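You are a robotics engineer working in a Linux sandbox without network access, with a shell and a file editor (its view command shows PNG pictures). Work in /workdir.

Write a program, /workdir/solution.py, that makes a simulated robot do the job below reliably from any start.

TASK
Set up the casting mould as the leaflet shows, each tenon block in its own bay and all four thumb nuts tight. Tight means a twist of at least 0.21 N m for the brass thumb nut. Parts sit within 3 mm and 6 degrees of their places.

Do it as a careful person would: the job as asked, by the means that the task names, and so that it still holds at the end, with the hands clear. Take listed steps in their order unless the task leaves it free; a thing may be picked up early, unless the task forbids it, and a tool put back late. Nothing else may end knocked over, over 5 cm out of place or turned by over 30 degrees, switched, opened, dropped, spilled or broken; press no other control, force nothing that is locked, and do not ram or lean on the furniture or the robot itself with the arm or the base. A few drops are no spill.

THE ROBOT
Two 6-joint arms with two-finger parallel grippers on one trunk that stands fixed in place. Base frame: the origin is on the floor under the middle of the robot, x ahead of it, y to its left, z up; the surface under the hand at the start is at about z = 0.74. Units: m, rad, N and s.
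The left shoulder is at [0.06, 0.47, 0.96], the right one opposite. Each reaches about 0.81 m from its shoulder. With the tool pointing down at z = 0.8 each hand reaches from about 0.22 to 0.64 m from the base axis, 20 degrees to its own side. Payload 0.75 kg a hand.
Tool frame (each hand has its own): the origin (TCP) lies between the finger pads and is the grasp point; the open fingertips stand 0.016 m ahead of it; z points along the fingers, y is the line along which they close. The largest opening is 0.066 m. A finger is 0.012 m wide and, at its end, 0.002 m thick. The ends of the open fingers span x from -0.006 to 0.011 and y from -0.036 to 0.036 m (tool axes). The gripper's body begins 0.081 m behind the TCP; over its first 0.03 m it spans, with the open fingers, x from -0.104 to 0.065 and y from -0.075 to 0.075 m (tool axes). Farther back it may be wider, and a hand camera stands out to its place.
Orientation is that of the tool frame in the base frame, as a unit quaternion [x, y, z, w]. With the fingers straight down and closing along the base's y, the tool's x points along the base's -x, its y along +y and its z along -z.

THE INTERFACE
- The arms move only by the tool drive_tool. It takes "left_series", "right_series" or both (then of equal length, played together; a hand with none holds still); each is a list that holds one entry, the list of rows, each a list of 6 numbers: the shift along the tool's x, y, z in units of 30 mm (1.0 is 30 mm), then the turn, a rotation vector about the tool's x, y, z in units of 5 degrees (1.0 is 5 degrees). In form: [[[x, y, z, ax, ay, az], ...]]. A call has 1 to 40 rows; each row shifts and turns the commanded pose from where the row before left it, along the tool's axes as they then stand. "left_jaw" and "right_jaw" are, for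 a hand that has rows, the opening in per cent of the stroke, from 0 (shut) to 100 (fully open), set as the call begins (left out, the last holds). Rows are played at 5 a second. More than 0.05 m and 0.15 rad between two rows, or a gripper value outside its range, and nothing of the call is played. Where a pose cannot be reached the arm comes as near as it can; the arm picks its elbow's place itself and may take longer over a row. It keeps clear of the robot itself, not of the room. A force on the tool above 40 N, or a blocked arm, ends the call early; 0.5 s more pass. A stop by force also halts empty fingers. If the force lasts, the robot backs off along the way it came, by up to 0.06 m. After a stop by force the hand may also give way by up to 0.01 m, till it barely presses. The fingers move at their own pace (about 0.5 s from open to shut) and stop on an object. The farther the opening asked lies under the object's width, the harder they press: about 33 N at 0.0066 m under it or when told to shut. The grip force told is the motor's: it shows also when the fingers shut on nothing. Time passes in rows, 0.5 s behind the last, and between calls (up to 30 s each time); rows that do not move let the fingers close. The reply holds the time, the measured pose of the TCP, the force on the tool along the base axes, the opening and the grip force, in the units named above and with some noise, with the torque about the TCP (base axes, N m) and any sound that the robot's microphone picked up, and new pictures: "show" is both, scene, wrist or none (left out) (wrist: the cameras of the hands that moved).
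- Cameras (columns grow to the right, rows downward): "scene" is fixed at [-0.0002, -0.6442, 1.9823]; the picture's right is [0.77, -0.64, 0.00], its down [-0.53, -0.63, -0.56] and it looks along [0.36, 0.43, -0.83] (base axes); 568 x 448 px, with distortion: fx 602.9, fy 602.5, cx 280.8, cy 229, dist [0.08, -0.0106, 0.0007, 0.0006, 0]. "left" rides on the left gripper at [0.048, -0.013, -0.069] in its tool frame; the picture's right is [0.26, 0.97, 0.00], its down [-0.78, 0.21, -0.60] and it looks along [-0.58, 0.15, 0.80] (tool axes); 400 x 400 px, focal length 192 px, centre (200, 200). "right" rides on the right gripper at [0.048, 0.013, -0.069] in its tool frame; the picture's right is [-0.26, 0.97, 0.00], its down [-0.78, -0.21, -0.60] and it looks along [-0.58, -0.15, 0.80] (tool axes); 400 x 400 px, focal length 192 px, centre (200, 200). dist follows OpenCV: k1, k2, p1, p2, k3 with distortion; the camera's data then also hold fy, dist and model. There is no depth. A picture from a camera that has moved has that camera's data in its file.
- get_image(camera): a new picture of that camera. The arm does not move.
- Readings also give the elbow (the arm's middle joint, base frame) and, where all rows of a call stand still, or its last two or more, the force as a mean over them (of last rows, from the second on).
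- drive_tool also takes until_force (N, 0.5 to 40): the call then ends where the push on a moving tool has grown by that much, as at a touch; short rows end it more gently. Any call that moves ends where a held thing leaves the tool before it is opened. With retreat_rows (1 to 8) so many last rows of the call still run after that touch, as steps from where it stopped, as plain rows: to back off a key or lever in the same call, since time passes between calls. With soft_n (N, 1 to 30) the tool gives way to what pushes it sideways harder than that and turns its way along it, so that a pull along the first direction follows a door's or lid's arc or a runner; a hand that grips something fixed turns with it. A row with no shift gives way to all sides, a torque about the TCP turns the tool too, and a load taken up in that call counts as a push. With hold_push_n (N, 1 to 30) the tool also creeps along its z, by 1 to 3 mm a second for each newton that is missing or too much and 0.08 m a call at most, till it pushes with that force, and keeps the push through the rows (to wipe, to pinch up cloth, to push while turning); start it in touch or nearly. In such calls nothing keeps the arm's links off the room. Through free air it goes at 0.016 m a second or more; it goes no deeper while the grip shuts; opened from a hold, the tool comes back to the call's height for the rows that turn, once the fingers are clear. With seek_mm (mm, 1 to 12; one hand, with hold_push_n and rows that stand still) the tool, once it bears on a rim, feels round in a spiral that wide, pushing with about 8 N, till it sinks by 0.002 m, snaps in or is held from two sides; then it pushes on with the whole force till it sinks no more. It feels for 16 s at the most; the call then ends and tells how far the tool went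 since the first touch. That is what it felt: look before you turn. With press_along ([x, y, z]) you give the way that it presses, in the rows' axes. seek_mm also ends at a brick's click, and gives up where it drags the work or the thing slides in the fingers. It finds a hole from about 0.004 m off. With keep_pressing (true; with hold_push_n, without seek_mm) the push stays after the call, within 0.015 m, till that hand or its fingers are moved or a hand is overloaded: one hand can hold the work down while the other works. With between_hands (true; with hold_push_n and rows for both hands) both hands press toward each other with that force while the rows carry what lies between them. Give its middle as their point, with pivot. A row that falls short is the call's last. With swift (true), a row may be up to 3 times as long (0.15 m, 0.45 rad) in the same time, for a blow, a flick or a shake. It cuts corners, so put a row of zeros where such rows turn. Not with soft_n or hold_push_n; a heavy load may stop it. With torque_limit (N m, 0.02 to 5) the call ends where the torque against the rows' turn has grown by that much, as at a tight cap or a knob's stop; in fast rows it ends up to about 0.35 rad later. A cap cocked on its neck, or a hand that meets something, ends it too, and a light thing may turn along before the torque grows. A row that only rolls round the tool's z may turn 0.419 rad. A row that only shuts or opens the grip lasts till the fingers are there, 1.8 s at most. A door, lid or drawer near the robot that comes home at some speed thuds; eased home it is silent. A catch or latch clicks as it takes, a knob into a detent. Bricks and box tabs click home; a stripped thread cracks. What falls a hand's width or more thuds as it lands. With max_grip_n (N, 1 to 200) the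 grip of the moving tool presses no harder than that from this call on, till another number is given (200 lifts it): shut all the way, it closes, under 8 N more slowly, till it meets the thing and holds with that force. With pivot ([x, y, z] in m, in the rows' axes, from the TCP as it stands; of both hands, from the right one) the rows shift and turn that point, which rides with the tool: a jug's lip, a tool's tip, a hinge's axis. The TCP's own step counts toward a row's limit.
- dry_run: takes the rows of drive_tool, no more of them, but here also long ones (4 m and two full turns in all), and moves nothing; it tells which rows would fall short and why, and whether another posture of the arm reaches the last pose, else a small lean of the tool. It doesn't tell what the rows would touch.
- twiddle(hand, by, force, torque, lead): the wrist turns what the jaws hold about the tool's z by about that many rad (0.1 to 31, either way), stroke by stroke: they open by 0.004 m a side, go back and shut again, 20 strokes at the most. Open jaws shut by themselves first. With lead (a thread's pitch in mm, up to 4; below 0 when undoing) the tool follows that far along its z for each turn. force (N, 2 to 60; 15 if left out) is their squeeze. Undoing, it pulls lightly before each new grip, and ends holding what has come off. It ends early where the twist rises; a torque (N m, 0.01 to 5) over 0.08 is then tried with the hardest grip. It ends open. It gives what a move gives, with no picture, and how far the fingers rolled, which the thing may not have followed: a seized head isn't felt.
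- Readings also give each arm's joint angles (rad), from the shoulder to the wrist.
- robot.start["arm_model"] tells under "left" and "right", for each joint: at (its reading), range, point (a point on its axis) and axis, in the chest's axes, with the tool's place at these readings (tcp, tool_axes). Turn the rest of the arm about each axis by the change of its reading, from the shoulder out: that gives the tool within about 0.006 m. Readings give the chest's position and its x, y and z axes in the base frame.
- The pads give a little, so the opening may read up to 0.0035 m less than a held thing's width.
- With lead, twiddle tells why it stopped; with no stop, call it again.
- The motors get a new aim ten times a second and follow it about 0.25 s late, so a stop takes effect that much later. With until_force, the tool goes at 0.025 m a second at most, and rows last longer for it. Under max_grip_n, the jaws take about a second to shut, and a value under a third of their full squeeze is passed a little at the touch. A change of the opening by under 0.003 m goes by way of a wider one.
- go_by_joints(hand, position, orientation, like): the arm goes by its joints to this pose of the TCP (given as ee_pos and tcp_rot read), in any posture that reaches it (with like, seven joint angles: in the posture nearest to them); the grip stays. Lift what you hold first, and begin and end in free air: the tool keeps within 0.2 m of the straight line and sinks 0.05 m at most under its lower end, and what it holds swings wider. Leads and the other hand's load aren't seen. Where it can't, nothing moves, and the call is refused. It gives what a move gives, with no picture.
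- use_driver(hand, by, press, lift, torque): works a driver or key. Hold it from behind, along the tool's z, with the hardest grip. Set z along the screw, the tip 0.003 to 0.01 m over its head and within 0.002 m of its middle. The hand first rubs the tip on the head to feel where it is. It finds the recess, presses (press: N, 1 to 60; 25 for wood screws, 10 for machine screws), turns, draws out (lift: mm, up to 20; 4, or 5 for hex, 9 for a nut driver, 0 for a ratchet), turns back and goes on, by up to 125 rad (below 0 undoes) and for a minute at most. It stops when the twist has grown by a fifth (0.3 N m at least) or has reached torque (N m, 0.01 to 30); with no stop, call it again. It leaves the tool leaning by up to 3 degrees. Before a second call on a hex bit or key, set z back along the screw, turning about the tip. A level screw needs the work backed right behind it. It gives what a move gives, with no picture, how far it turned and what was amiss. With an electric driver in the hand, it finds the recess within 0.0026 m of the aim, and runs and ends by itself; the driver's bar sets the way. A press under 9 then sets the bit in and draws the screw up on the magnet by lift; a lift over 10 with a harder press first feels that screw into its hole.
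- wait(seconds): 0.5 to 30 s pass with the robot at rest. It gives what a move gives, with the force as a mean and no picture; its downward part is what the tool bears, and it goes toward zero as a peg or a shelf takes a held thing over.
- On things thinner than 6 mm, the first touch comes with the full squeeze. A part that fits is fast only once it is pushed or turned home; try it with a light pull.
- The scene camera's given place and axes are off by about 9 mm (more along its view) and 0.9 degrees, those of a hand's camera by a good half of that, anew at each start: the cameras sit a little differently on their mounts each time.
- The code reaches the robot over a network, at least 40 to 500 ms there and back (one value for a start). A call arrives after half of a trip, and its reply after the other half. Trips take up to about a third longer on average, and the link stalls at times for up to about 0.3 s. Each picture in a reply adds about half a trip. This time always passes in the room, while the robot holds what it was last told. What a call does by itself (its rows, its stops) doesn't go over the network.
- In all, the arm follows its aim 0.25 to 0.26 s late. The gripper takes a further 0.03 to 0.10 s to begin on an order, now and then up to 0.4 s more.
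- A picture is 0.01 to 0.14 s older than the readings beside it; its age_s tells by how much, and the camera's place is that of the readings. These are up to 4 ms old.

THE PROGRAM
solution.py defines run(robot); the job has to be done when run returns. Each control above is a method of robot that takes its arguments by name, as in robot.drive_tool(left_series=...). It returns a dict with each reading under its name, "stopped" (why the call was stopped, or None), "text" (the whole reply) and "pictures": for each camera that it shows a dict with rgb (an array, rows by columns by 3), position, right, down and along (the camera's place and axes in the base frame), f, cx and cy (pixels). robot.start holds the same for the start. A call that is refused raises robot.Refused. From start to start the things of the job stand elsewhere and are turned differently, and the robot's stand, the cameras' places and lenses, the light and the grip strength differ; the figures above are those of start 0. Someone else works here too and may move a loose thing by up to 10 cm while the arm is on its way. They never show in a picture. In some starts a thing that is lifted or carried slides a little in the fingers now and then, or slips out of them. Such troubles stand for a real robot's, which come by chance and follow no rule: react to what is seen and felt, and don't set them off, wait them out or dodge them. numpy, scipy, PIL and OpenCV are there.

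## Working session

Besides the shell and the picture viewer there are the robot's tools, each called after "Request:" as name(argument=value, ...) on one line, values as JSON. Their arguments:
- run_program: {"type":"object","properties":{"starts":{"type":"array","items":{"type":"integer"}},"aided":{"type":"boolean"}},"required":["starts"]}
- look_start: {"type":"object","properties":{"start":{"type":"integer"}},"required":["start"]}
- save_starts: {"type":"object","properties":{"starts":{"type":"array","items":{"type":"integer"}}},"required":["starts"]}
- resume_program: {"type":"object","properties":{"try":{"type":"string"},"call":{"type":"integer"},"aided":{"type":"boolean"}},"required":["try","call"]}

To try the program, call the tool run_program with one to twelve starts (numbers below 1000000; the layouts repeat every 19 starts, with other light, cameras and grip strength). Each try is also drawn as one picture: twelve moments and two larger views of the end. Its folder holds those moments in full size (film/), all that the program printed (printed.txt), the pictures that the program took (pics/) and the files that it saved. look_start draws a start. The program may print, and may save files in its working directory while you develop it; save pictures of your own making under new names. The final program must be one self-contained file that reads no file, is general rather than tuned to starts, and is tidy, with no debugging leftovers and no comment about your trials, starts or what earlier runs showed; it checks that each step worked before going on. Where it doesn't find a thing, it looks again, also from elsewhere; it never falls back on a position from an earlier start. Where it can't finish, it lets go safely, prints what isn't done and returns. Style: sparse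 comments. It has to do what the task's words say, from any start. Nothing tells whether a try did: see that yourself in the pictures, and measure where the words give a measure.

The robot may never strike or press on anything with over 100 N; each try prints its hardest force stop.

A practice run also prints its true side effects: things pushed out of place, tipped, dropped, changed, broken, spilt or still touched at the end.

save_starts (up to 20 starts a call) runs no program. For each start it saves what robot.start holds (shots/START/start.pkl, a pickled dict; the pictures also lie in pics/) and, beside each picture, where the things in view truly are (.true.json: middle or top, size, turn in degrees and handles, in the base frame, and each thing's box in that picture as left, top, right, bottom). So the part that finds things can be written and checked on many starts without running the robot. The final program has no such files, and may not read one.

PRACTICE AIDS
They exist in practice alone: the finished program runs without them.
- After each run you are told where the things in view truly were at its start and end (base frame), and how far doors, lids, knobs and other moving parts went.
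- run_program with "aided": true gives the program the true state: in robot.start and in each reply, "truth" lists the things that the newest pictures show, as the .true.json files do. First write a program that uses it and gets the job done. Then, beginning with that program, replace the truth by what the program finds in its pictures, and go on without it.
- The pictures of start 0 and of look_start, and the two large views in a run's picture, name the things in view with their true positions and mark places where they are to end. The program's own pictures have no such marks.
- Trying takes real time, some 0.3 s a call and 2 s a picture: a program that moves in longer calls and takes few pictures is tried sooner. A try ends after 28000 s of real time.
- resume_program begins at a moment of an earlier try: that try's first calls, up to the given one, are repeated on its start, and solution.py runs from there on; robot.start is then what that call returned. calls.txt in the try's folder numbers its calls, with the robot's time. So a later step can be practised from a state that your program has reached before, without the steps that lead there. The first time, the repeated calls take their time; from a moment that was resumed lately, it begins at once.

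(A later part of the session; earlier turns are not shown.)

```bash
cd /workdir; cat src/f_arm.py; cat tmp/z_log.py; cat tmp/t2.py
```

```text
# ---------------------------------------------------------------- the arms

UPPER_ARM, FOREARM, TOOL_LENGTH = np.array([0.06, 0, 0.3]), 0.3, 0.1997
FLANGE = np.array([[0, 0, 1.0], [0, 1, 0], [-1, 0, 0]])
LOWER = np.array([-2.0, -1.6, 0.4, -2.9, 0.22, -2.9])
UPPER = np.array([2.0, 1.21, 2.73, 2.9, 2.1, 2.9])
DOWN = np.diag([-1.0, 1, -1])
PARKED = np.array([0, -0.5, 2.0, 0, 1.55, 0])
SOFTNESS = np.array([0, 1.0, 1.1, 0, 6.0, 0])


class Trouble(Exception):
    """A step went wrong in a way that another attempt may put right."""


def chain(q):
    """Points on the joint axes, the axes and the tool's pose, all in the shoulder's frame."""
    waist = rot_z(q[0])
    elbow = waist @ rot_y(q[1]) @ UPPER_ARM
    forearm = waist @ rot_y(q[1] + q[2] - np.pi / 2)
    wrist = elbow + FOREARM * forearm[:, 0]
    hand = forearm @ rot_x(q[3]) @ rot_y(q[4])
    R = hand @ rot_x(q[5]) @ FLANGE
    points = np.array([0 * elbow, 0 * elbow, elbow, wrist, wrist, wrist])
    axes = np.array([UP, waist[:, 1], waist[:, 1], forearm[:, 0], hand[:, 1], hand[:, 0]])
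    return points, axes, pose(wrist + TOOL_LENGTH * R[:, 2], R)


def forward(q):
    return chain(q)[2]


def joints_for(T):
    """Joint angles for tool poses in the shoulder's frame. Beyond reach the elbow is straight."""
    wrist = T[..., :3, 3] - TOOL_LENGTH * T[..., :3, 2]
    x, y, z = np.moveaxis(wrist, -1, 0)
    a, b, d, bend = norm(UPPER_ARM), FOREARM, norm(wrist, axis=-1), np.arctan2(UPPER_ARM[0], UPPER_ARM[2])
    waist = np.arctan2(y, x)
    shoulder = np.arctan2(np.hypot(x, y), z) - np.arccos(np.clip((a * a + d * d - b * b) / (2 * a * d), -1, 1)) - bend
    elbow = np.pi - np.arccos(np.clip((a * a + b * b - d * d) / (2 * a * b), -1, 1)) + bend
    c, s, cp, sp = np.cos(waist), np.sin(waist), np.sin(shoulder + elbow), -np.cos(shoulder + elbow)
    forearm = np.stack([np.stack(row, -1) for row in ((c * cp, s * cp, -sp), (-s, c, 0 * c), (c * sp, s * sp, cp))], -2)
    W = forearm @ T[..., :3, :3] @ FLANGE.T
    return np.stack([waist, shoulder, elbow, np.arctan2(W[..., 1, 0], -W[..., 2, 0]), np.arccos(W[..., 0, 0].clip(-1, 1)),
                     np.arctan2(W[..., 0, 1], W[..., 0, 2])], -1)


def strain(q):
    """A cost that grows as joints near their limits, and is infinite beyond them."""
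    room = np.minimum(q - LOWER, UPPER - q)
    cost = ((1 - room / [0.3, 0.12, 0.4, 0.8, 0.5, 0.8]).clip(0) ** 2 * [1, 1, 2, 1, 1, 1]).sum(-1)
    return np.where(room.min(-1) > 0, cost + 0.03 * (q[..., 3] ** 2 + q[..., 5] ** 2), np.inf)


def lag(q, way):
    """How far the soft joints come to rest from their aim, given the way each last moved."""
    reach = np.hypot(*chain(q)[0][3, :2])
    return np.array([0, 0.036 * reach, 0.009, 0, 0, 0]) - way * np.array([0.004, 0.027 * reach, 0.008, 0.004, 0.004, 0.004])


def ramp(start, end, step=0.045):
    """Joint angles, row by row, that ease from one posture to another."""
    samples = [forward(start + share * (end - start)) for share in np.linspace(0, 1, 7)]
    steps = np.array([gap(a, b) for a, b in zip(samples, samples[1:])])
    count = 6 * max(norm(steps[:, :3], axis=1).max() / step, norm(steps[:, 3:], axis=1).max() / (3 * step))
    count = int(np.ceil(count))
    shares = np.cumsum(np.r_[0.5, np.ones(count - 1), 0.5]) / count if count > 1 else [1.0]
    return [start + share * (end - start) for share in shares]


class Arm:
    """One arm. It learns from its camera how far its true pose lies from its readings."""

    PRIOR = np.r_[[1.7 * DEG] * 6, 20 * MM, 20 * MM, 5 * MM, [0.7 * DEG] * 3, [4 * MM] * 3, [0.4 * DEG] * 3]

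    def __init__(self, robot, name):
        self.robot, self.name = robot, name
        self.signs = np.array([-1, 1, 1, -1, 1, -1]) if name == 'left' else np.ones(6)
        start = robot.start
        self.shoulder = pose(self.told(start)[:3, 3] - forward(self.angles(start))[:3, 3])
        self.mount = inv(self.told(start)) @ View(start['pictures'][name]).T
        self.origin, self.drift = self.shoulder, np.eye(4)
        self.errors, self.cov, self.fixes = np.zeros(18), np.diag(self.PRIOR ** 2), []
        self.held = self.hold = self.grip = self.width = None
        self.read(start)
        self.lose_aim()

    def lose_aim(self):
        self.aim, self.wanted, self.way, self.adrift = self.q, self.q, np.zeros(6), True
        self.trim, self.landings = np.zeros(6), 0

    def told(self, reply):
        return pose(reply[f'{self.name}_ee_pos'], Rotation.from_quat(reply[f'{self.name}_tcp_rot']).as_matrix())

    def angles(self, reply):
        return np.array(reply[f'{self.name}_joint angles'])[[0, 1, 3, 4, 5, 6]] * self.signs

    def read(self, reply):
        self.q = self.refined(self.angles(reply), self.told(reply), 8e-4)
        self.opening = reply[f'{self.name}_grip_width'] / MM
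        self.reply = reply

    def refined(self, q, told, doubt):
        """Joint angles that agree better with the told pose of the tool, which is read more finely."""
        points, axes, T = chain(q)
        weight = 1 / np.repeat([1e-4, 7e-4], 3)
        J = np.hstack([np.cross(axes, T[:3, 3] - points), axes]).T * weight[:, None]
        return q + np.linalg.solve(J.T @ J + np.eye(6) / doubt ** 2, J.T @ (gap(self.shoulder @ T, told) * weight))

    @property
    def base(self):
        return nudged(self.origin, self.errors[6:12])

    def tool(self, q=None):
        return self.drift @ self.base @ forward((self.q if q is None else q) + self.errors[:6])

    def solve(self, T):
        return joints_for(inv(self.drift @ self.base) @ T) - self.errors[:6]

    def links(self, q):
        """Poses of the upper arm and the forearm, each with its z along it."""
        points, axes, _ = chain(q + self.errors[:6])
        ways = unit(points[2:4] - points[1:3])
        return [self.base @ pose(start, np.column_stack([np.cross(axes[1], way), axes[1], way]))
                for start, way in zip(points[1:3], ways)]

    def bodies(self, q=None):
        """The arm as it stands in the other arm's way and sight."""
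        q, hand = self.q if q is None else q, fingers(self.opening)
        for *spans, _ in HAND_BOXES:
            hand.span(*(np.array(spans) + [-6, 6]), 'black', 0)
        return [Body(hand, self.tool(q))] + [Body(LINK, T) for T in self.links(q)]

    def camera(self, q):
        """The camera's expected pose and how it depends on the errors."""
        base = self.base
        points, axes, T = chain(q + self.errors[:6])
        tool = base @ T
        camera = tool @ nudged(self.mount, self.errors[12:])
        axes, eye = axes @ base[:3, :3].T, camera[:3, 3]
        J = np.zeros((6, 18))
        J[:, :6] = np.hstack([np.cross(axes, eye - apply(base, points)), axes]).T
        J[:, 6:12] = np.eye(6)
        J[:3, 9:12] = np.cross(np.eye(3), eye - base[:3, 3]).T
        J[:3, 12:15] = J[3:, 15:] = tool[:3, :3]
        return camera, J

    def learn(self):
        for _ in range(3):
            info, pull = np.diag(self.PRIOR ** -2), -self.errors / self.PRIOR ** 2
            for q, seen, weight in self.fixes:
                camera, J = self.camera(q)
                miss = gap(camera, seen)
                doubt = np.linalg.inv(np.eye(6) + weight @ J @ self.cov @ J.T) @ weight
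                weight = weight / (1 + (miss @ doubt @ miss / 25) ** 2)
                info, pull = info + J.T @ weight @ J, pull + J.T @ weight @ miss
            self.errors = self.errors + np.linalg.solve(info, pull)
            self.cov = np.linalg.inv(info)

    def place_view(self, view, scene):
        """Put a view of this hand where the readings and the landmarks say. Gives information and support."""
        view.T, J = self.camera(view.q)
        tool = self.base @ forward(view.q + self.errors[:6])
        view.hand = [Body(fingers(view.opening), tool)]
        if self.held:
            view.hand.append(Body(self.held.shape, tool @ self.grip))
        expected = view.T
        info, fit = locate_camera(view, LANDMARKS, scene, 2 * J @ self.cov @ J.T + spread(0.5, 0.1))
        if fit < 0.3:
            for body in view.hand:
                body.T = expected @ inv(view.T) @ body.T
            view.T, info = expected, 0 * info
        return info, fit

    def add_fix(self, view, info):
        if info.any():
            weight = np.linalg.inv(np.eye(6) + info @ spread(0.3, 0.05)) @ info
            others = [fix for fix in self.fixes[10:] if norm(fix[0] - view.q) > 0.1]
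            self.fixes = self.fixes[:10] + others[-40:] + [(view.q, view.T.copy(), weight)]
            self.learn()

    def calibrate(self, views):
        """Find the errors from scratch, beginning with the view that fits best. Gives how many views agree."""
        ranked = sorted(views, key=lambda view: -self.place_view(view, FURNITURE)[1])
        for first in range(3):
            self.errors, self.cov, self.fixes = np.zeros(18), np.diag(self.PRIOR ** 2), []
            for view in ranked[first:] + ranked[:first]:
                self.add_fix(view, self.place_view(view, FURNITURE)[0])
            if len(self.fixes) > 0.7 * len(views):
                break
        self.fixes = []
        found = [(view, self.place_view(view, FURNITURE)[0]) for view in views]
        self.cov = np.diag(self.PRIOR ** 2)
        for view, info in found:
            self.add_fix(view, info)
        return len(self.fixes)

    def rows(self, path):
        """Rows for drive_tool, each with the posture that it aims at."""
        rows, last = [], self.aim
        for q in path:
            step = gap(forward(last), forward(q))
            parts = int(max(norm(step[:3]) / 0.047, norm(step[3:]) / 0.14)) + 1
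            for aim in np.linspace(last, q, parts + 1)[1:]:
                T, last = inv(forward(last)) @ forward(aim), aim
                rows.append((np.r_[T[:3, 3] / 0.03, rotvec(T[:3, :3]) / (5 * DEG)].tolist(), aim))
        return rows

    def drive(self, path, jaw=None, **options):
        """Aim at the postures of a path one after another. `jaw` is the opening in mm."""
        rows = self.rows(path)
        if jaw is not None:
            options[f'{self.name}_jaw'] = float(np.clip(jaw / 0.66, 0, 100))
        for begin in range(0, len(rows), 40):
            series, aims = zip(*rows[begin:begin + 40])
            self.read(self.robot.drive_tool(**{f'{self.name}_series': [list(series)]}, **options))
            self.aim = aims[-1]
            if self.reply['stopped']:
                self.lose_aim()
                raise Trouble(f'the {self.name} arm stopped: {self.reply["stopped"]}')

    def follow(self, path, jaw=None, **options):
        """Pass through postures, aiming beyond them by the joints' lag."""
        aims = []
        for q in path:
            self.way, self.wanted = (self.way + (q - self.wanted) / 0.002).clip(-1, 1), q
            aims.append(q - lag(q, self.way) + self.trim)
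        self.drive(aims, jaw, **options)

    def glide(self, T, step, jaw=None):
        """Go straight to a pose, in rows of `step` at the most."""
        start = self.tool(self.wanted)
        way = gap(start, T)
        count = int(max(norm(way[:3]), 0.1 * norm(way[3:])) / step) + 1
        self.follow([self.solve(nudged(start, way * (k + 1) / count)) for k in range(count)], jaw)

    def set_jaw(self, jaw, rows=2):
        self.drive([self.aim] * rows, jaw)

    def miss(self, T, points):
        """How far points of the tool frame lie from where a pose wants them; height counts for less."""
        return norm((apply(self.tool(), points) - apply(T, points)) * [1, 1, 0.4], axis=1).max()

    def give(self, T, point):
        """The way in which the aim must pass a blocked point for the soft arm to press it straight down."""
        points, axes, _ = chain(self.solve(T))
        levers = np.cross(axes, apply(inv(self.base), point) - points) @ self.base[:3, :3].T
        way = levers.T @ (SOFTNESS * levers[:, 2])
        return -way / way[2]

    def descend(self, T, way=-UP, beyond=0.0, jaw=None):
        """Come down to a pose from a little above it, every joint always from the same side."""
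        target = self.solve(T)
        lead = self.solve(shifted(T, -0.01 * way)) - target
        extra = np.where(np.abs(lead) < 0.007, np.where(lead < -0.002, -0.007, 0.007) - lead, 0)
        path = [target + share * lead + early * extra
                for share, early in ((1, 1), (1, 1), (0.7, 0.3), (0.4, 0), (0.17, 0), (0, 0))]
        self.follow(path + [self.solve(shifted(T, share * beyond * way)) for share in (0.5, 1) if beyond], jaw)

    def correct(self, T):
        """Trim the aim toward a pose; the landings scatter, so each one counts for less than the last."""
        self.landings += 1
        self.trim = (self.trim + max(1 / self.landings, 0.35) * (self.solve(T) - self.q)).clip(-0.04, 0.04)

    def land(self, T, points, tolerance, tries=6, jaw=None, way=-UP):
        """Descend to a pose in free air again and again, until it is met."""
        for _ in range(tries):
            self.descend(T, way, jaw=jaw)
            if self.miss(T, points) < tolerance:
                return True
            self.correct(T)
        return False

    def press(self, depth, step=2.5 * MM):
        """Aim lower by `depth`; where something is in the way, the soft arm bears on it lightly."""
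        self.glide(shifted(self.tool(self.wanted), -depth * UP), step)

    def relax(self, jaw=None):
        """Take the aim back to the height that the hand has, so that it stops bearing down."""
        T = self.tool(self.wanted)
        self.wanted = self.solve(shifted(T, max(self.tool()[2, 3] - T[2, 3], 0) * UP))
        self.follow([self.wanted], jaw)

    def anchor(self, q):
        """Go to a posture by an absolute order, so that the commanded pose is known again."""
        T, like = self.shoulder @ forward(q), np.insert(q * self.signs, 2, 0)
        self.read(self.robot.go_by_joints(hand=self.name, position=T[:3, 3].tolist(), like=like.tolist(),
                                          orientation=Rotation.from_matrix(T[:3, :3]).as_quat().tolist()))
        self.lose_aim()
        if not self.reply['stopped']:
            self.aim, self.adrift = q, False

    def picture(self):
        view = Sight(self.robot.get_image(camera=self.name)['pictures'][self.name])
        view.q = self.q = self.refined(self.q, view.T @ inv(self.mount), 3e-3)
        view.opening = self.opening
        return view


import pickle, time as _t, traceback, functools
np.set_printoptions(suppress=True,linewidth=200,precision=2)
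class Tap:
    """dev only: logs every call"""
    def __init__(s,r): s.r=r;s.start=r.start;s.Refused=r.Refused;s.log=[];s.tag='';s.time=0
    def __getattr__(s,n):
        def f(**k):
            o=getattr(s.r,n)(**k);s.time=o.get('time') or s.time
            c=dict(o)
            if o.get('pictures'): c['pictures']={m:{**{a:b for a,b in p.items() if a!='rgb'},'png':cv2.imencode('.png',p['rgb'])[1]} for m,p in o['pictures'].items()}
            s.log.append((n,k,c,s.tag,[(a.aim.copy(),a.errors.copy()) for a in s.__dict__.get('arms',[])]));return o
        return f
    def save(s,**extra): pickle.dump(dict(log=s.log,start=s.start,**extra),open('log.pkl','wb'))
def pack(v): return dict(png=cv2.imencode('.png',v.rgb.astype(np.uint8))[1],T=v.T,focus=v.focus,centre=v.centre,dist=v.dist,q=getattr(v,'q',None),opening=getattr(v,'opening',None),hand=[h.T for h in v.hand],other=getattr(v,'other',None))
TR=[];LOOKS=[];G={}
def note(*a): TR.append('%d t%.0f '%(len(G['R'].log),G['R'].time)+' '.join(str(x) for x in a))
def mm(x,n=1): return (np.asarray(x)*1e3).round(n).tolist()
def gp(A,B): g=gap(A,B);return '%s%s'%(mm(g[:3]),(g[3:]/DEG).round(1).tolist())
def hook(cls,name,before=None,after=None):
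    f=getattr(cls,name)
    def g(s,*a,**k):
        if before: before(s,*a,**k)
        r=f(s,*a,**k)
        if after: after(s,r,*a,**k)
        return r
    setattr(cls,name,g)
def _look(job,V,*arms):
    arm=arms[0];h=arm.held;n=len(LOOKS)
    for v,a in zip(V,arms):
        v.other=job.other(a).opening;H=[b.held for b in job.arms if b.held]
        LOOKS.append(dict(call=len(G['R'].log),view=pack(v),arm=a.name,leaflet=LEAFLET.T,parts=[(KINDS.index(p.kind),p.T,p.seat is not None) for p in job.world.parts],held=(KINDS.index(H[0].kind),H[0].T) if H else None,tool=a.tool(),grip=a.grip))
    dr=[norm(a.tool()[:3,3]-(inv(a.drift)@a.tool())[:3,3]) for a in arms]
    note(' look#%d'%n,'cam',np.round(G['cam'][-len(arms):],2).tolist(),'drift',mm(dr),*(('held'+G['J'],gp(G.get('grip',arm.grip),arm.grip),'at',mm(h.T[:3,3]),'w%.1f'%arm.opening) if h else ()))
hook(Job,'look',lambda j,a,*b:G.update(grip=a.grip),_look)
hook(Arm,'place_view',after=lambda s,r,*a:G.setdefault('cam',[]).append(r[1]))
hook(Arm,'miss',after=lambda s,r,*a:G.setdefault('m',[]).append(float(round(r*1e3,1))))
hook(Arm,'land',lambda s,*a,**k:G.update(m=[]),lambda s,r,*a,**k:note(' land',G['m']))
def _desc(s,r,T,way=None,beyond=0,jaw=None):
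    if beyond and s.held: note('  peck',gp(T@s.grip,s.tool()@s.grip))
hook(Arm,'descend',after=_desc)
hook(Job,'slide_in',lambda s,arm,seat,*a:note('  sunk',mm(s.sunk(arm,seat))),lambda s,r,arm,seat,*a:r and note('  in',mm(s.sunk(arm,seat))))
hook(Job,'follow_slots',after=lambda s,r,seat,v:note('  slots',mm(seat.T[:2,3]),'%.2f'%(yaw_of(seat.T)/DEG-90),[gp(e.T,e.part.T) for e in s.steps[1]]))
hook(Job,'check_seat',after=lambda s,r,seat,*a:note(' SEATED' if seat.part else ' NOT SEATED',seat,G.pop('J',''),'' if seat.part else gp(seat.T,seat.kind.nearest(a[0].T,seat.T))+' fit%.2f'%a[0].fit))
hook(Job,'search',lambda s,k:note('search',k.name),lambda s,r,k:note(' searched',[(mm(p.T[:3,3],0),round(tilt_of(p.T)/DEG),round(p.fit,2)) for p in s.world.loose(k)]))
hook(World,'judge',after=lambda s,r,p,v,f,T:G.update(J='%s%s'%(np.round(f,2).tolist(),r.round(2).tolist())))
hook(Job,'recover',lambda s:note('recover'))
hook(Job,'watch',after=lambda s,r,arm,sights,p:note(' watch',len(r),mm(r[-1].camera(r[-1].q)[0][:3,3],0)))
hook(Job,'fill',lambda s,seat:snap(s,str(seat)))
def _choose(j,r,seat):
    p,part=r;note('plan',seat.kind.name,mm(part.T[:3,3],0),'tilt%.0f'%(tilt_of(part.T)/DEG),p.arm.name,'c%.1f'%p.cost,'lean%.0f'%np.degrees(np.arccos(-p.tool[2,2])),mm(apply(inv(part.T)@p.tool,PINCH),0),'direct' if p.direct else 'stop')
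hook(Job,'choose',after=_choose)
hook(World,'confirm',lambda s,p,v:G.update(T=p.T),lambda s,r,p,v:note(' confirm',r,'fit%.2f'%p.fit,gp(G['T'],p.kind.nearest(p.T,G['T']))))
hook(Job,'take',after=lambda s,r,plan,part:note(' taken',gp(inv(plan.tool)@G['pT'],plan.arm.grip)),before=lambda s,plan,part:G.update(pT=part.T))
hook(Job,'insert',lambda s,arm,seat:note('insert',seat))
hook(Job,'put_down',lambda s,*a:note('put down'))
_T0=Trouble.__init__
def _tr(s,*a): _T0(s,*a);note('TROUBLE',*a)
Trouble.__init__=_tr
SNAPS={};RESUME=None
def pk(p): return dict(kind=KINDS.index(p.kind),**{k:v for k,v in p.__dict__.items() if k not in('kind','shape','views','seat')})
def snap(job,name=''):
    seats=[s for st in job.steps for s in st];P=job.world.parts
    SNAPS[len(G['R'].log)]=pickle.dumps(dict(name=name,leaflet=LEAFLET.T,room=ROOM.T,parts=[pk(p) for p in P],seats=[({k:v for k,v in s.__dict__.items() if k not in('kind','part')},P.index(s.part) if s.part in P else None) for s in seats],
        arms=[{**{k:v for k,v in a.__dict__.items() if k not in('robot','held','reply','other','view')},'held':a.held and pk(a.held)} for a in job.arms],start={k:v for k,v in G['R'].start.items() if k!='pictures'},cams={n:{**p,'rgb':np.zeros((2,2,3),np.uint8)} for n,p in G['R'].start['pictures'].items()}))
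    note('SNAP',name)
def up(d):
    p=Part(KINDS[d['kind']],d['T']);p.__dict__.update({k:v for k,v in d.items() if k!='kind'});return p
def unsnap(job,S):
    LEAFLET.T,ROOM.T=S['leaflet'],S['room'];job.world.parts=P=[up(d) for d in S['parts']]
    for s,(d,k) in zip([s for st in job.steps for s in st],S['seats']):
        s.__dict__.update({a:b for a,b in d.items() if a not in('entry',)})
        if k is not None: s.part=P[k];P[k].seat=s
    for a,d in zip(job.arms,S['arms']): a.__dict__.update(d);a.held=d['held'] and up(d['held'])
def session(robot,body):
    R=Tap(robot);G['R']=R
    if RESUME:
        S=pickle.loads(RESUME);R.start={**S['start'],'pictures':S['cams']}
    job=Job(R);R.arms=job.arms;t=_t.process_time()
    if RESUME: unsnap(job,S)
    import builtins;globals()['print']=lambda *a:note('PRINT',*a)
    try: body(job)
    except Exception as e: note(traceback.format_exc()[-900:]);builtins.print('EXC',repr(e))
    builtins.print('seated',sum(s.part is not None for st in job.steps for s in st),'troubles',sum('TROUBLE' in l for l in TR),'cpu %.0f'%(_t.process_time()-t))
    R.save(looks=LOOKS,views=[pack(v) for v in G.get('V',[])]);open('trace.txt','w').write('\n'.join(TR)+'\n');pickle.dump(SNAPS,open('snaps.pkl','wb'))
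hook(Job,'survey',after=lambda j,V:(G.update(V=V),note('survey',[len(a.fixes) for a in j.arms],[len(j.world.loose(k)) for k in KINDS])))
def body(job):
    if not RESUME: job.survey()
    job.assemble(job.seats[:15])
    snap(job,'nuts')
def run(robot): session(robot,body)
```

```bash
cd /workdir; cat src/c_vision.py | sed -n 1,259p
```

```text
# ---------------------------------------------------------------- fitting models to pictures

EDGE_WORTH = 0.25
SLACK = 0.8 * MM


class View:
    """A picture and the camera's pose T (x right, y down, z along)."""

    def __init__(self, picture):
        self.rgb = picture['rgb'].astype(np.float32)
        self.smooth = cv2.GaussianBlur(self.rgb, (0, 0), 0.6)
        self.focus = np.array([picture['f'], picture.get('fy', picture['f'])])
        self.centre = np.array([picture['cx'], picture['cy']]) - 0.5
        self.dist = np.array(picture.get('dist', np.zeros(5)), float)
        axes = np.column_stack([picture['right'], picture['down'], picture['along']])
        self.T = pose(picture['position'], Rotation.from_matrix(axes).as_matrix())
        self.size = np.array(self.rgb.shape[1::-1])
        self.hand, self.hues, self.filtered = [], {}, {1: self.smooth}

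    def project(self, points):
        local = (np.asarray(points) - self.T[:3, 3]) @ self.T[:3, :3]
        xy = local[..., :2] / np.maximum(local[..., 2:], 1e-4)
        if self.dist.any():
            k1, k2, p1, p2, k3 = self.dist
            xy = xy.clip(-1.2, 1.2)
            x, y = xy[..., 0], xy[..., 1]
            r = x * x + y * y
            scale = 1 + r * (k1 + r * (k2 + r * k3))
            xy = np.stack([x * scale + 2 * p1 * x * y + p2 * (r + 2 * x * x),
                           y * scale + p1 * (r + 2 * y * y) + 2 * p2 * x * y], -1)
        return xy * self.focus + self.centre

    def rays(self, pixels):
        xy = (np.reshape(pixels, (-1, 2)) - self.centre) / self.focus
        if self.dist.any():
            xy = cv2.undistortPoints(xy[:, None], np.eye(3), self.dist)[:, 0]
        return np.column_stack([xy, np.ones(len(xy))]) @ self.T[:3, :3].T

    def on_level(self, pixels, z):
        rays = self.rays(pixels)
        return self.T[:3, 3] + rays * (z - self.T[2, 3]) / rays[:, 2:]

    def inside(self, pixels, border=3):
        return ((pixels > border) & (pixels < self.size - 1 - border)).all(-1)

    def colours(self, pixels, grain=1):
        """Colours at some pixels, with stripes narrower than `grain` pixels wiped out."""
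        if grain not in self.filtered:
            kernel = cv2.getStructuringElement(cv2.MORPH_ELLIPSE, (grain, grain))
            self.filtered[grain] = cv2.morphologyEx(cv2.morphologyEx(self.smooth, cv2.MORPH_OPEN, kernel), cv2.MORPH_CLOSE, kernel)
        flat = pixels.reshape(len(pixels), -1, 2).astype(np.float32)
        found = cv2.remap(self.filtered[grain], flat[..., 0], flat[..., 1], cv2.INTER_LINEAR, borderMode=cv2.BORDER_REPLICATE)
        return found.reshape(*pixels.shape[:-1], 3)


def outline(body, view, pitch):
    """Points on a body's lines, about `pitch` pixels apart: rows of point, tangent, weight, is-a-recess."""
    shape = body.shape
    eye = apply(inv(body.T), view.T[:3, 3])
    lines, rows = list(shape.lines), [np.zeros((0, 8))]
    for centre, radius, half, _, weight in shape.cylinders:
        to_eye = (eye - centre)[:2]
        if weight and norm(to_eye) > radius:
            for side in (-1, 1):
                a = np.arctan2(to_eye[1], to_eye[0]) + side * np.arccos(radius / norm(to_eye))
                point = centre + radius * np.array([np.cos(a), np.sin(a), 0])
                lines.append((point - half * UP, point + half * UP, weight, 0))
    if lines:
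        a, b, weight, dark = (np.array(column) for column in zip(*lines))
        way = unit(b - a)
        first, last = ((a - eye) * way).sum(1), ((b - eye) * way).sum(1)
        foot = a - first[:, None] * way
        distance = np.maximum(norm(foot - eye, axis=1), 1e-6)
        first, last = np.arctan2(first, distance) + 1.5 / view.focus[0], np.arctan2(last, distance) - 1.5 / view.focus[0]
        count = np.ceil((last - first) * view.focus[0] / pitch - 0.3).clip(0).astype(int)
        k = np.repeat(np.arange(len(a)), count)
        share = (np.arange(len(k)) - (np.cumsum(count) - count)[k] + 0.5) / count[k]
        points = foot[k] + way[k] * (distance[k] * np.tan(first[k] + share * (last - first)[k]))[:, None]
        rows.append(np.column_stack([points, way[k], weight[k], dark[k]]))
    for centre, radius, weight, dark in shape.rings:
        count = int(np.clip(2 * np.pi * radius * view.focus[0] / norm(centre - eye) / pitch * 1.3, 8, 80))
        a = np.arange(count) * 2 * np.pi / count
        c, s, one = np.cos(a), np.sin(a), np.ones(count)
        rows.append(np.column_stack([centre + radius * np.column_stack([c, s, 0 * c]), -s, c, 0 * c,
                                     weight * one, dark * one]))
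    rows = np.vstack(rows)
    rows[:, :3], rows[:, 3:6] = apply(body.T, rows[:, :3]), rows[:, 3:6] @ body.T[:3, :3].T
    return rows


def contrast_space(log_step):
    """A step of log colour with hue weighted above brightness."""
    mean = log_step.mean(-1, keepdims=True)
    return 0.6 * mean + 2.0 * (log_step - mean)


class Edges:
    """Visible model edge points of some bodies, and the picture's edges found across each of them."""

    def __init__(self, view, bodies, scene, pitch=5.0):
        parts = [outline(body, view, pitch) for body in bodies]
        rows = np.vstack(parts)
        index = np.repeat(np.arange(len(parts)), [len(p) for p in parts])
        eye = view.T[:3, 3]
        pixel = view.project(rows[:, :3])
        along = view.project(rows[:, :3] + 1e-4 * rows[:, 3:6]) - pixel
        depth = (rows[:, :3] - eye) @ view.T[:3, 2]
        seen = view.inside(pixel) & (depth > 0.015) & (norm(along, axis=1) > 1.5e-5 * view.focus[0] / np.abs(depth))
        rows, index, pixel, along, depth = rows[seen], index[seen], pixel[seen], unit(along[seen]), depth[seen]
        across = along @ [[0, 1], [-1, 0]]
        count = len(rows)
        offsets = np.array([-0.05, 0.05, -1.7, 1.7])[:, None, None]
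        probes = view.rays(pixel + offsets * across) if count else np.zeros((0, 3))
        hit, stuff, normal, _ = cast(scene, eye, probes)
        hit, stuff, normal = hit.reshape(4, count), stuff.reshape(4, count), normal.reshape(4, count, 3)
        with np.errstate(invalid='ignore'):
            step = np.abs(hit[0] - hit[1]) > 2 * MM
        real = (stuff[0] != stuff[1]) | ((normal[0] * normal[1]).sum(1) < 0.8) | step | (rows[:, 7] > 0)
        seen = real & (hit[:2].min(0) > depth * 0.992 - 0.3 * MM)
        black = MATERIAL['black']
        own = (stuff[:2] == black).any(0) & (np.abs(hit[:2].min(0) - depth) < 2 * MM)
        seen &= own | ~(stuff[2:] == black).any(0)
        shade = LOG_COLOUR[stuff[2:]] + np.log(0.62 + 0.38 * normal[2:, :, 2:].clip(-0.5, 1))
        expect = contrast_space(shade[1] - shade[0])
        recess = rows[:, 7] > 0
        inward = view.project(rows[:, :3] + 1e-4 * np.cross(UP, rows[:, 3:6])) - pixel
        expect[recess] = -0.12 * np.sign((inward * across).sum(1))[recess, None]
        expect[(stuff[2:] == 0).any(0)] = 0
        crowded = (stuff[:2] != stuff[2:]).any(0) | ((normal[:2] * normal[2:]).sum(2) < 0.5).any(0) & (stuff[:2] > 0).all(0)
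        scale = view.focus[0] / depth[seen]
        self.view, self.grain = view, 1 + 2 * int(0.5 * bodies[0].shape.grain * scale.max(initial=0) + 0.25)
        self.slack = np.maximum(SLACK * scale, 1)[:, None]
        self.point, self.index, self.pixel = rows[seen, :3], index[seen], pixel[seen]
        self.along, self.across, self.expect = along[seen], across[seen], expect[seen]
        self.weight = (rows[:, 6] * np.where(crowded, 0.35, 1.0))[seen]
        steps = np.eye(3)[:, None] * 1e-5
        self.slope = ((view.project(self.point + steps) - self.pixel) * self.across).sum(2).T / 1e-5

    def jacobian(self, centre):
        """Pixels that each point moves across its edge for a nudge about `centre`."""
        return np.hstack([self.slope, np.cross(self.point - centre, self.slope)])

    def search(self, reach, keep=6):
        s = np.arange(-reach - 2.5, reach + 2.6, 0.5)
        if not len(self.pixel):
            self.offset = self.score = np.zeros((0, keep))
            return self
        line = self.pixel[:, None] + s[:, None] * self.across[:, None]
        profile = sum(self.view.colours(line + t * self.along[:, None], self.grain) for t in (-1.2, 0, 1.2)) / 3
        change = norm(profile[:, 2:] - profile[:, :-2], axis=2)
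        before, here, after = change[:, 2:-4], change[:, 3:-3], change[:, 4:-2]
        step = contrast_space(np.log(profile[:, 8:] + 12) - np.log(profile[:, :-8] + 12))
        size, wanted = norm(step, axis=2), norm(self.expect, axis=1)[:, None]
        cosine = (unit(step) * unit(self.expect)[:, None]).sum(2)
        trust = (wanted / 0.35).clip(0, 1)
        match = trust * ((cosine + 0.3) / 1.3).clip(0, 1) ** 2 + (1 - trust) * (0.5 + 0.4 * cosine * (wanted > 0.05))
        strong = size ** 2 / (size ** 2 + (0.06 + 0.3 * wanted) ** 2)
        peak = (here >= before) & (here > after) & (here > 2.0) & self.view.inside(line[:, 4:-4], 1)
        score = peak * match * strong
        offset = s[4:-4] + 0.25 * (before - after) / np.minimum(before - 2 * here + after, -1e-6)
        best = np.argsort(-score, axis=1)[:, :keep]
        self.score = np.take_along_axis(score, best, 1)
        self.offset = np.where(self.score > 0, np.take_along_axis(offset, best, 1), 0)
        return self


def solve_edges(J, offset, score, weight, mean, cov, widely, starts=3):
    """The step that lays the model's edges on the picture's: step, information, mean support."""
    root = np.linalg.cholesky(cov)
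    K = J @ root
    centre = np.linalg.solve(root, mean)
    size = np.sqrt(np.average((K ** 2).sum(1), weights=weight))

    def support(x, sigma):
        return score * np.exp(-0.5 * ((offset - (K @ x)[:, None]) / sigma) ** 2)

    guesses, blur = [np.zeros(len(mean))], min(size, 1.6)
    if size > 2.0 and widely:
        blur = max(1.5, size / 7)
        cells = np.arange(-48, 48.1, 0.75)
        table = (score[..., None] * np.exp(-0.5 * ((offset[..., None] - cells) / blur) ** 2)).max(1) * weight[:, None]
        some = np.arange(len(K))[::max(1, len(K) // 400)]
        swarm = centre + 1.2 * RANDOM.standard_normal((2500, len(mean)))
        for jitter in (0.35, 0.15, 0):
            cell = ((swarm @ K[some].T + 48) / 0.75 + 0.5).astype(int).clip(0, len(cells) - 1)
            merit = table[some, cell].sum(1) / weight[some].sum() - 0.003 * ((swarm - centre) ** 2).sum(1)
            best = swarm[np.argsort(-merit)[:40]]
            swarm = np.vstack([best, np.repeat(best, 25, 0) + jitter * RANDOM.standard_normal((1000, len(mean)))])
        for x in best:
            if len(guesses) <= starts and all(np.std(K @ (x - g)) > 1.5 for g in guesses):
                guesses.append(x)
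    results = []
    for x in guesses:
        for sigma in np.r_[np.geomspace(max(blur, 0.7), 0.55, 7), 0.55, 0.55]:
            share = support(x, sigma)
            share /= share.sum(1, keepdims=True) + 0.12
            w = weight * EDGE_WORTH / sigma ** 2
            info = (K.T * (w * share.sum(1))) @ K
            x = np.linalg.solve(info + np.eye(len(x)), K.T @ (w * (share * offset).sum(1)) + centre)
        fit = support(x, 0.8).max(1)
        results.append((np.average(fit, weights=weight) - 0.003 * ((x - centre) ** 2).sum(), x, info, fit))
    _, x, info, fit = max(results, key=lambda r: r[0])
    back = np.linalg.inv(root)
    return root @ x, back.T @ info @ back, fit


def search_reach(J, cov):
    return float(np.clip(np.ceil(2.5 * np.sqrt(np.percentile(((J @ cov) * J).sum(1), 80))), 3, 45))


def locate_camera(view, landmarks, scene, cov):
    """Refine view.T against the landmarks. Gives the information and the support that the picture lends."""
    start = view.T.copy()
    held = [inv(start) @ body.T for body in view.hand]
    info, fit, now = np.zeros((6, 6)), 0.0, cov
    for attempt in range(5):
        edges = Edges(view, landmarks, scene + view.hand)
        if len(edges.point) < 25:
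            return np.zeros((6, 6)), 0.0
        J = -edges.jacobian(view.T[:3, 3])
        edges.search(search_reach(J, now))
        if attempt == 0:
            step, info, fit = solve_edges(J, edges.offset, edges.score, edges.weight, np.zeros(6), cov, True)
        else:
            step, info, fit = solve_edges(J, edges.offset, edges.score, edges.weight, gap(view.T, start), cov, False)
        view.T = nudged(view.T, step)
        for body, grip in zip(view.hand, held):
            body.T = view.T @ grip
        moved = np.std(J @ step)
        now = cov * min(1.0, (1.2 + 0.2 * moved) ** 2 / np.mean(((J @ cov) * J).sum(1)))
        if moved < 0.35:
            break
    return info, float(np.average(fit, weights=edges.weight))


def locate_body(body, views, scene, cov):
    """Refine body.T against its edges in the views. Gives its covariance and the support."""
    start, now = body.T.copy(), cov
    for attempt in range(5):
        found = [Edges(view, [body], scene + view.hand, 3.0) for view in views]
        J = np.vstack([edges.jacobian(body.T[:3, 3]) for edges in found])
        if len(J) < 8:
            body.T = start
            return cov, 0.0
        reach = min(search_reach(J, now), 24)
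        found = [edges.search(reach) for edges in found]
        offset, score, weight, slack = (np.concatenate([getattr(edges, name) for edges in found])
                                        for name in ('offset', 'score', 'weight', 'slack'))
        step, info, fit = solve_edges(J / slack, offset / slack, score, weight, gap(body.T, start), cov, attempt == 0)
        body.T = nudged(body.T, step)
        moved = np.std(J @ step)
        now = cov * min(1.0, (1.2 + 0.2 * moved) ** 2 / np.mean(((J @ cov) * J).sum(1)))
        if moved < 0.3:
            break
    return np.linalg.inv(np.linalg.inv(cov) + info), float(np.average(fit, weights=weight))
```

```bash
cd /workdir; cat src/g_plan.py
```

```text
# ---------------------------------------------------------------- planning

# The wall on the left and the plate that carries the arms, in the base frame.
ROOM = Body(Shape().span((0, 1000), (640, 800), (700, 1400), 'none').span((-200, 196), (-700, 700), (700, 846), 'none'))
HANDS = {}
FOREARM_POINTS = np.array(list(itertools.product((-35, 35), (-35, 35), range(0, 301, 50)))) * MM


def hand_at(T, opening):
    key = int(round(opening))
    if key not in HANDS:
        HANDS[key] = hand_points(key)
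    return apply(T, HANDS[key])


def leaning(heading, tilt, roll=0.0):
    return rot_z(heading) @ rot_y(-tilt) @ DOWN @ rot_z(roll)


def room_at(arm, q, opening, scene, most=0.03):
    """Clearance of the hand and its load in a posture."""
    T = arm.tool(q)
    points = np.vstack([hand_at(T, opening), apply(arm.links(q)[1], FOREARM_POINTS)])
    if arm.held:
        points = np.vstack([points, apply(T @ arm.grip, np.vstack([arm.held.kind.rim, arm.held.kind.skin]))])
    return clearance(points, scene + [ROOM], most)


def route(arm, start, end, opening, scene, margin=0.025):
    """Postures that lead from one to another clear of everything, or None."""
    ends = [room_at(arm, q, opening, scene) for q in (start, end)]
    places = [arm.tool(q)[:3, 3] for q in (start, end)]

    def is_clear(a, b):
        for q in ramp(a, b, 0.018):
            away = [norm(arm.tool(q)[:3, 3] - place) for place in places]
            wanted = min(margin, *(room - 3 * MM + 0.15 * d for room, d in zip(ends, away)))
            if room_at(arm, q, opening, scene, wanted + MM) < wanted:
                return False
        return True

    def drawn_in(q, share):
        return np.r_[q[0], q[1:3] + share * (PARKED[1:3] + [0.2, 0.3] - q[1:3]), q[3:]]

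    def raised(q, angle):
        return q - [0, angle, 0, 0, 0, 0]

    middle = (start + end) / 2
    ways = [[]] + [[raised(middle, a)] for a in (0.08, 0.2)]
    ways += [[raised(start, a), raised(end, a)] for a in (0.1, 0.2)]
    for share, a in itertools.product((0.25, 0.5, 1.0), (0.0, 0.15)):
        ways += [[drawn_in(raised(q, a), share) for q in vias] for vias in ([middle], [start, end])]
        ways += [[raised(start, 0.15), drawn_in(start, share), drawn_in(end, share), raised(end, 0.15)]] * (a > 0)
    for vias in ways:
        stations = [start] + vias + [end]
        if all(is_clear(a, b) for a, b in zip(stations, stations[1:])):
            return stations[1:]
    return None


def in_sight(arm, q, sights, scene):
    """The share of some points that the hand's camera would see from a posture."""
    camera = arm.camera(q)[0]
    local = apply(inv(camera), sights)
    framed = (np.abs(local[:, 0]) < 0.8 * local[:, 2]) & (np.abs(local[:, 1] + 0.4 * local[:, 2]) < 0.48 * local[:, 2])
    return np.mean(framed & (cast(scene, camera[:3, 3], sights - camera[:3, 3])[0] > 1 - 0.012 / local[:, 2]))


def viewpoint(arm, sights, distances, scene, swing=0.0, tilt=10 * DEG, rolls=(0.0,)):
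    """A posture from which the hand's camera sees some points above the fingertips, or None."""
    target, camera = np.mean(sights, 0), nudged(arm.mount, arm.errors[12:])
    toward = target - arm.base[:3, 3]
    swings, tilts, rolls, distances = np.array(list(itertools.product(
        np.arange(-90, 91, 15) * DEG, np.arange(-30, 61, 10) * DEG, rolls, distances))).T
    R = np.array([leaning(np.arctan2(toward[1], toward[0]) + a, b, c) for a, b, c in zip(swings, tilts, rolls)])
    spots = apply(camera, distances[:, None] * unit(np.array([0, -0.3, 1])))
    poses = poses_of(target - np.einsum('nij,nj->ni', R, spots), R)
    q = arm.solve(poses)
    cost = strain(q) + 2 * (swings - swing) ** 2 + 2 * (tilts - tilt) ** 2 + 0.3 * rolls ** 2 + 12 * (distances - distances.min())
    best = (np.inf, None)
    for k in np.argsort(cost)[:250]:
        if cost[k] >= best[0]:
            break
        if room_at(arm, q[k], 66, scene) > 0.028:
            seen = in_sight(arm, q[k], sights, scene)
            if seen and cost[k] + 5 * (1 - seen) < best[0]:
                best = (cost[k] + 5 * (1 - seen), q[k])
    return best[1]


PINCH = np.array([2.5, 0, 12]) * MM
TIPS = np.array([(x, 0, 16) for x in (-2.3, 7.3)]) * MM
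BULK = hand_points(10)[ConvexHull(hand_points(10)).vertices]
SKEWS = list(itertools.product((0, -7, 7), repeat=2))
HOVER = 0.045


class Grasps:
    """The ways to hold a kind of part: the tool's poses in the part's frame, the widths in mm, and costs."""

    def __init__(self, kind):
        rows = []
        for axis, along, across in self.pinches(kind):
            long, short = (k for k in range(3) if k != axis)
            closing, step = np.eye(3)[axis], 5 if kind.is_round else 10
            for sign, angle in itertools.product((1,) if kind.is_round else (1, -1), np.arange(0, 360, step) * DEG):
                ahead = rot(closing * angle) @ np.eye(3)[short]
                R = np.column_stack([np.cross(sign * closing, ahead), sign * closing, ahead])
                for u, w in itertools.product(along, across):
                    point = (u * np.eye(3)[long] + w * np.eye(3)[short]) * MM
                    if kind is NUT or w * ahead[short] <= 0 and (kind not in BLOCKS or u * ahead[long] <= 0):
                        shallow = abs(w) * MM / kind.half[short]
                        cost = 0.35 * (u / (12 if kind in BLOCKS else 30)) ** 2 + 0.5 * shallow ** 2
                        rows.append((pose(point - R @ PINCH, R), 2 * kind.half[axis] / MM, cost))
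        self.tools, self.widths, self.costs = (np.array(column) for column in zip(*rows))

    @staticmethod
    def pinches(kind):
        """For each axis that the fingers may close along: where they may pinch, along and across the part (mm)."""
        def both(*values):
            return sorted({sign * value for value in values for sign in (1, -1)})

        if kind in BLOCKS:
            return [(0, both(0, 7), both(0, 7)), (1, both(0, 10), both(0, 7)), (2, both(0, 10), both(0, 7))]
        return {END_WALL: [(1, both(0, 8, 39, 47, 54), both(8, 15))],
                BAY_WALL: [(1, both(0, 12, 24, 36, 46, 55, 63), both(7, 14))],
                BAR: [(1, both(0, 15, 30, 45, 60), both(0, 1.5, 3))],
                WASHER: [(1, [0], both(0, 1.5, 3))],
                NUT: [(1, [0], [2, 4])]}[kind]


GRASPS = {kind: Grasps(kind) for kind in KINDS}


def spun(kind, T):
    return [T @ pose(R=rot_z(a * DEG)) for a in range(0, 360, 10 if kind.is_round else 360)]


def hand_room(T, opening, scene, most):
    """Clearance of the hand, where the bulk behind the fingers needs four times as much as they do."""
    points = hand_at(np.eye(4), opening)
    near = points[:, 2] > -0.035
    points = apply(T, points)
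    room = clearance(points[near], scene, most)
    return min(room, clearance(points[~near], scene, 4 * most) / 4) if room > -3 * MM else room


class Site:
    """Poses that a part may have, and what it costs each arm to be there with each grasp."""

    def __init__(self, arms, kind, poses, surcharges, scene, gaps, rise, margin, tools=None, skews=SKEWS[:1]):
        self.kind, self.scene, self.gaps, self.margin, self.known = kind, scene + [ROOM], gaps, margin, {}
        self.widths = GRASPS[kind].widths
        self.tools = GRASPS[kind].tools if tools is None else tools
        twists = np.array([pose(PINCH) @ pose(R=rot(np.array([a, 0, b]) * DEG)) @ pose(-PINCH) for a, b in skews])
        self.poses, self.twists = np.repeat(poses, len(skews), 0), np.tile(twists, (len(poses), 1, 1))
        surcharges = np.add.outer(surcharges * np.ones(len(poses)), 0.15 * norm(skews, axis=1)).ravel()
        self.cost = np.full((len(arms), len(self.poses), len(self.tools)), np.inf, np.float32)
        for k, (where, twist) in enumerate(zip(self.poses, self.twists)):
            T = where @ self.tools @ twist
            bottom = where[2, 3] - kind.depth(where[:3, :3])
            lean = np.arccos(-T[:, 2, 2].clip(-1, 1))
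            fine = (lean < 66 * DEG) & ((T[:, 2, :3] @ TIPS.T).min(1) + T[:, 2, 3] > bottom)
            fine &= (T[:, 2, :3] @ BULK.T).min(1) + T[:, 2, 3] > TABLE_Z
            low, high = T[fine], T[fine] + pose(rise * UP) - np.eye(4)
            for a, arm in enumerate(arms):
                self.cost[a, k, fine] = (np.maximum(strain(arm.solve(low)), strain(arm.solve(high)))
                                         + 0.6 * lean[fine] ** 2 + surcharges[k])

    def tool(self, k, n):
        return self.poses[k] @ self.tools[n] @ self.twists[k]

    def allows(self, k, n, width=None):
        """The widest opening that leaves the hand room, or 0; then that grasp is struck off."""
        if (k, n) not in self.known:
            T, width, scene = self.tool(k, n), width or self.widths[n], self.scene + [Body(self.kind.shape, self.poses[k])]
            margin = self.margin
            openings = [min(width + 2 * g, 66) for g in self.gaps] * int(hand_room(T, width, self.scene, margin) >= margin)
            self.known[k, n] = next((o for o in openings if hand_room(T, o, scene, margin) >= margin), 0)
            if not self.known[k, n]:
                self.cost[:, k, n] = np.inf
        return self.known[k, n]

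    def best(self, a, n, width=None):
        """The cheapest pose that an arm can serve with a grasp, or None."""
        while np.isfinite(self.cost[a, :, n].min()):
            k = self.cost[a, :, n].argmin()
            if self.allows(k, n, width):
                return k
        return None


def seat_site(arms, seat, scene, margin, tools=None):
    """The poses in which a part may be let go: in its seat, or far enough in to slide the rest of the way."""
    kind, poses, surcharges = seat.kind, [], []
    ways = {BAY_WALL: [(0, 0), (6, 0), (14, 0), (24, 0), (31, 4), (31, -4), (34, 6), (34, -6), (36, 8), (36, -8)],
            BAR: [(0, 0), (3, 0), (8, 0)], WASHER: [(0, 0), (2, 0), (6, 0)]}
    for drop, tilt in ways.get(kind, [(0, 0)]):
        middle = pose(((seat.entry + drop * MM) / 2 - kind.half[2]) * UP)
        T = seat.T @ middle @ pose(R=rot_x(tilt * DEG)) @ inv(middle) @ pose(drop * MM * UP)
        alike = [same for turn in kind.turns for same in spun(kind, T @ turn)]
        poses, surcharges = poses + alike, surcharges + [drop / 16 + abs(tilt) / 8] * len(alike)
    return Site(arms, kind, poses, np.array(surcharges), scene, (6, 4, 2.5), 0.03, margin, tools)


def staging_site(arms, kind, scene, margin, tools=None):
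    """Free, level places where a part can be put down to be taken anew."""
    rests = [turn[:3, :3] for turn in kind.turns]
    if kind in BLOCKS:
        rests = [rot_x(a * DEG) for a in range(0, 360, 90)]
    elif kind is NUT:
        rests += [rot_y(np.pi / 2), rot_y(-np.pi / 2)]
    spots = [(x, y) for y in (-40, 40, -120, 120, -200, 200, -290, 290) for x in (-185, -225)]
    spots += [(x, y) for y in (-290, 250) for x in (-50, 40)]
    poses, used = [], []
    for spot in np.array(spots) * MM:
        level = level_under(np.r_[spot, 0.2], FURNITURE)
        if len(used) > 6 or any(norm(spot - other) < 0.06 for other in used):
            continue
        for R in (rot_z(yaw * DEG) @ rest for yaw in range(0, 360, 30) for rest in rests):
            T = pose((*spot, level + kind.depth(R)), R)
            outline = apply(T, kind.rim)
            outline[:, 2] = level + 0.008
            if outline[:, 0].min() > -0.29 and clearance(outline, [body for body in scene if body is not TABLE], 0.02) > (
                    0.018 if level < -MM else 0.007) and clearance(outline, [b for b in scene if isinstance(b, Part)]) > 0.02:
                poses.append(T)
        used += [spot] * any(np.allclose(T[:2, 3], spot) for T in poses)
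    surcharges = np.array([2.0 * (kind.is_round and abs(T[2, 2]) < 0.5) for T in poses])
    return Site(arms, kind, np.reshape(poses, (-1, 4, 4)), surcharges, scene, (8, 5), HOVER, margin, tools)


class Plan:
    """The first leg of a part's way to its seat: who takes it how, and where it is put down if not in its seat."""

    def __init__(self, cost, arm, tool, width, opening, direct=False, stop=None):
        self.cost, self.arm, self.tool, self.width, self.opening = cost, arm, tool, width, opening
        self.direct, self.stop = direct, stop


def direct_plan(arms, source, target, costs):
    total = source.cost.min(1) + 1.5 * target.cost.min(1) + costs
    while np.isfinite(total.min()):
        a, n = np.unravel_index(total.argmin(), total.shape)
        k = source.best(a, n) if target.best(a, n) is not None else None
        cost = source.cost[a, :, n].min() + 1.5 * target.cost[a, :, n].min() + costs[n]
        if k is not None and cost <= total[a, n]:
            return Plan(cost, arms[a], source.tool(k, n), source.widths[n], source.allows(k, n), True)
        total[a, n] = cost if k is not None else np.inf
    return None


def staged_plan(arms, source, staging, target, costs, stops):
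    """The cheapest way to the seat with so many stops on the table."""
    for site in (source, target):
        for a, n in np.argwhere(np.isfinite(site.cost.min(1))):
            site.best(a, n)
    while len(staging.poses):
        holding, resting = [1.5 * target.cost.min(1) + costs], []
        for _ in range(stops):
            resting.append((staging.cost + holding[-1][:, None]).min((0, 2)) + 2.0)
            holding.append((staging.cost + resting[-1][:, None]).min(1) + 0.5 * costs)
        total = source.cost.min(1) + holding.pop()
        if not np.isfinite(total.min()):
            break
        first = a, n = np.unravel_index(total.argmin(), total.shape)
        visits = []
        while resting:
            k = (staging.cost[a, :, n] + resting.pop()).argmin()
            visits.append((k, n))
            a, n = np.unravel_index((staging.cost[:, k] + holding.pop()).argmin(), total.shape)
            visits.append((k, n))
        if all([staging.allows(*visit) for visit in visits]):
            (a, n), k = first, source.best(*first)
            return Plan(total.min(), arms[a], source.tool(k, n), source.widths[n], source.allows(k, n),
                        stop=staging.poses[visits[0][0]])
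    return None


def awkward_plan(arms, part, scene):
    """A shallow or askew hold on a part that no regular grasp reaches, to carry it to a better place."""
    kind, plans = part.kind, []
    arm = min(arms, key=lambda arm: norm(arm.base[:3, 3] - part.T[:3, 3]))
    outward = part.T[:3, 3] - arm.base[:3, 3]
    pad = np.array([(x, 0, z) for x in np.linspace(-2, 7, 5) for z in (15.5, 13, 10, 7)]) * MM

    def hold(x, axis):
        R = rot_z(x[0]) @ rot_x(x[1]) @ leaning(0, x[2], np.pi * (x[6] > 0))
        closing = R[:, 1] @ part.T[:3, :3]
        normal = unit(closing * [1, 1, 0]) if kind.is_round else np.eye(3)[axis]
        T = pose(apply(part.T, x[3:6] - normal * (x[3:6] @ normal)) - R @ PINCH, R)
        skew, width = np.arccos(min(abs(closing @ normal), 1)), 2 * kind.half[axis] / MM
        return T, skew, width, min(width + 9 + 40 * skew, 66)

    def merit(x, axis):
        T, skew, _, opening = hold(x, axis)
        q, inside = arm.solve(T), kind.half - np.abs(apply(inv(part.T) @ T, pad))
        if kind.is_round:
            inside[:, 0] = 7.5 * MM - norm(kind.half[:2] - inside[:, :2], axis=1)
        bite = inside[:, [0, 2] if kind.is_round else np.arange(3) != axis].min(1).max() / MM
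        beyond = np.maximum(q - UPPER, LOWER - q) + 0.015
        flaws = 200 * beyond.clip(0).sum() + 2 * max(3.5 - bite, 0) + 30 * max(skew - 0.45, 0)
        value = 0.3 * min(bite, 6) - 3 * skew - 20 * norm(x[3:6]) - flaws
        if flaws > 8:
            return value - 8
        return value + min(hand_room(T, opening, scene + [ROOM, part], 2 * MM), hand_room(T, opening - 8, scene, 2 * MM)) / MM

    for axis in [1] if kind.is_round else [k for k in range(3) if kind.half[k] < 0.025 and abs(part.T[2, k]) < 0.7]:
        for _ in range(2):
            x, value = climb(lambda swarm: np.array([merit(x, axis) for x in swarm]),
                             (np.arctan2(outward[1], outward[0]), 0, 0.55, *(0.6 * kind.half * part.T[2, :3]), -0.7),
                             np.array([0.7, 0.2, 0.25, *(0.45 * kind.half), 1]), 300, 8)
            T, _, width, opening = hold(x, axis)
            if value > -2 and np.isfinite(strain(arm.solve(T))):
                plans.append(Plan(20 - value, arm, T, width, opening))
    return min(plans, key=lambda plan: plan.cost, default=None)


def plan_for(arms, part, seat, scene, quick=False):
    """How to begin bringing a part to its seat, or None. A dear direct way is weighed against ways with stops."""
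    kind, costs = part.kind, GRASPS[part.kind].costs
    for margin in (1.4 * MM, 0.6 * MM):
        source = Site(arms, kind, spun(kind, part.T), 0, scene, (9, 6, 4), HOVER, margin, skews=SKEWS)
        target = seat_site(arms, seat, scene, margin)
        plans = [direct_plan(arms, source, target, costs)]
        if quick:
            return plans[0]
        if plans[0] is None or plans[0].cost > 4:
            staging = staging_site(arms, kind, scene, margin)
            for stops in (1, 2, 3):
                if stops == 1 or not any(plans):
                    plans.append(staged_plan(arms, source, staging, target, costs, stops))
        if any(plans):
            return min(filter(None, plans), key=lambda plan: plan.cost)
    return awkward_plan(arms, part, scene)
```

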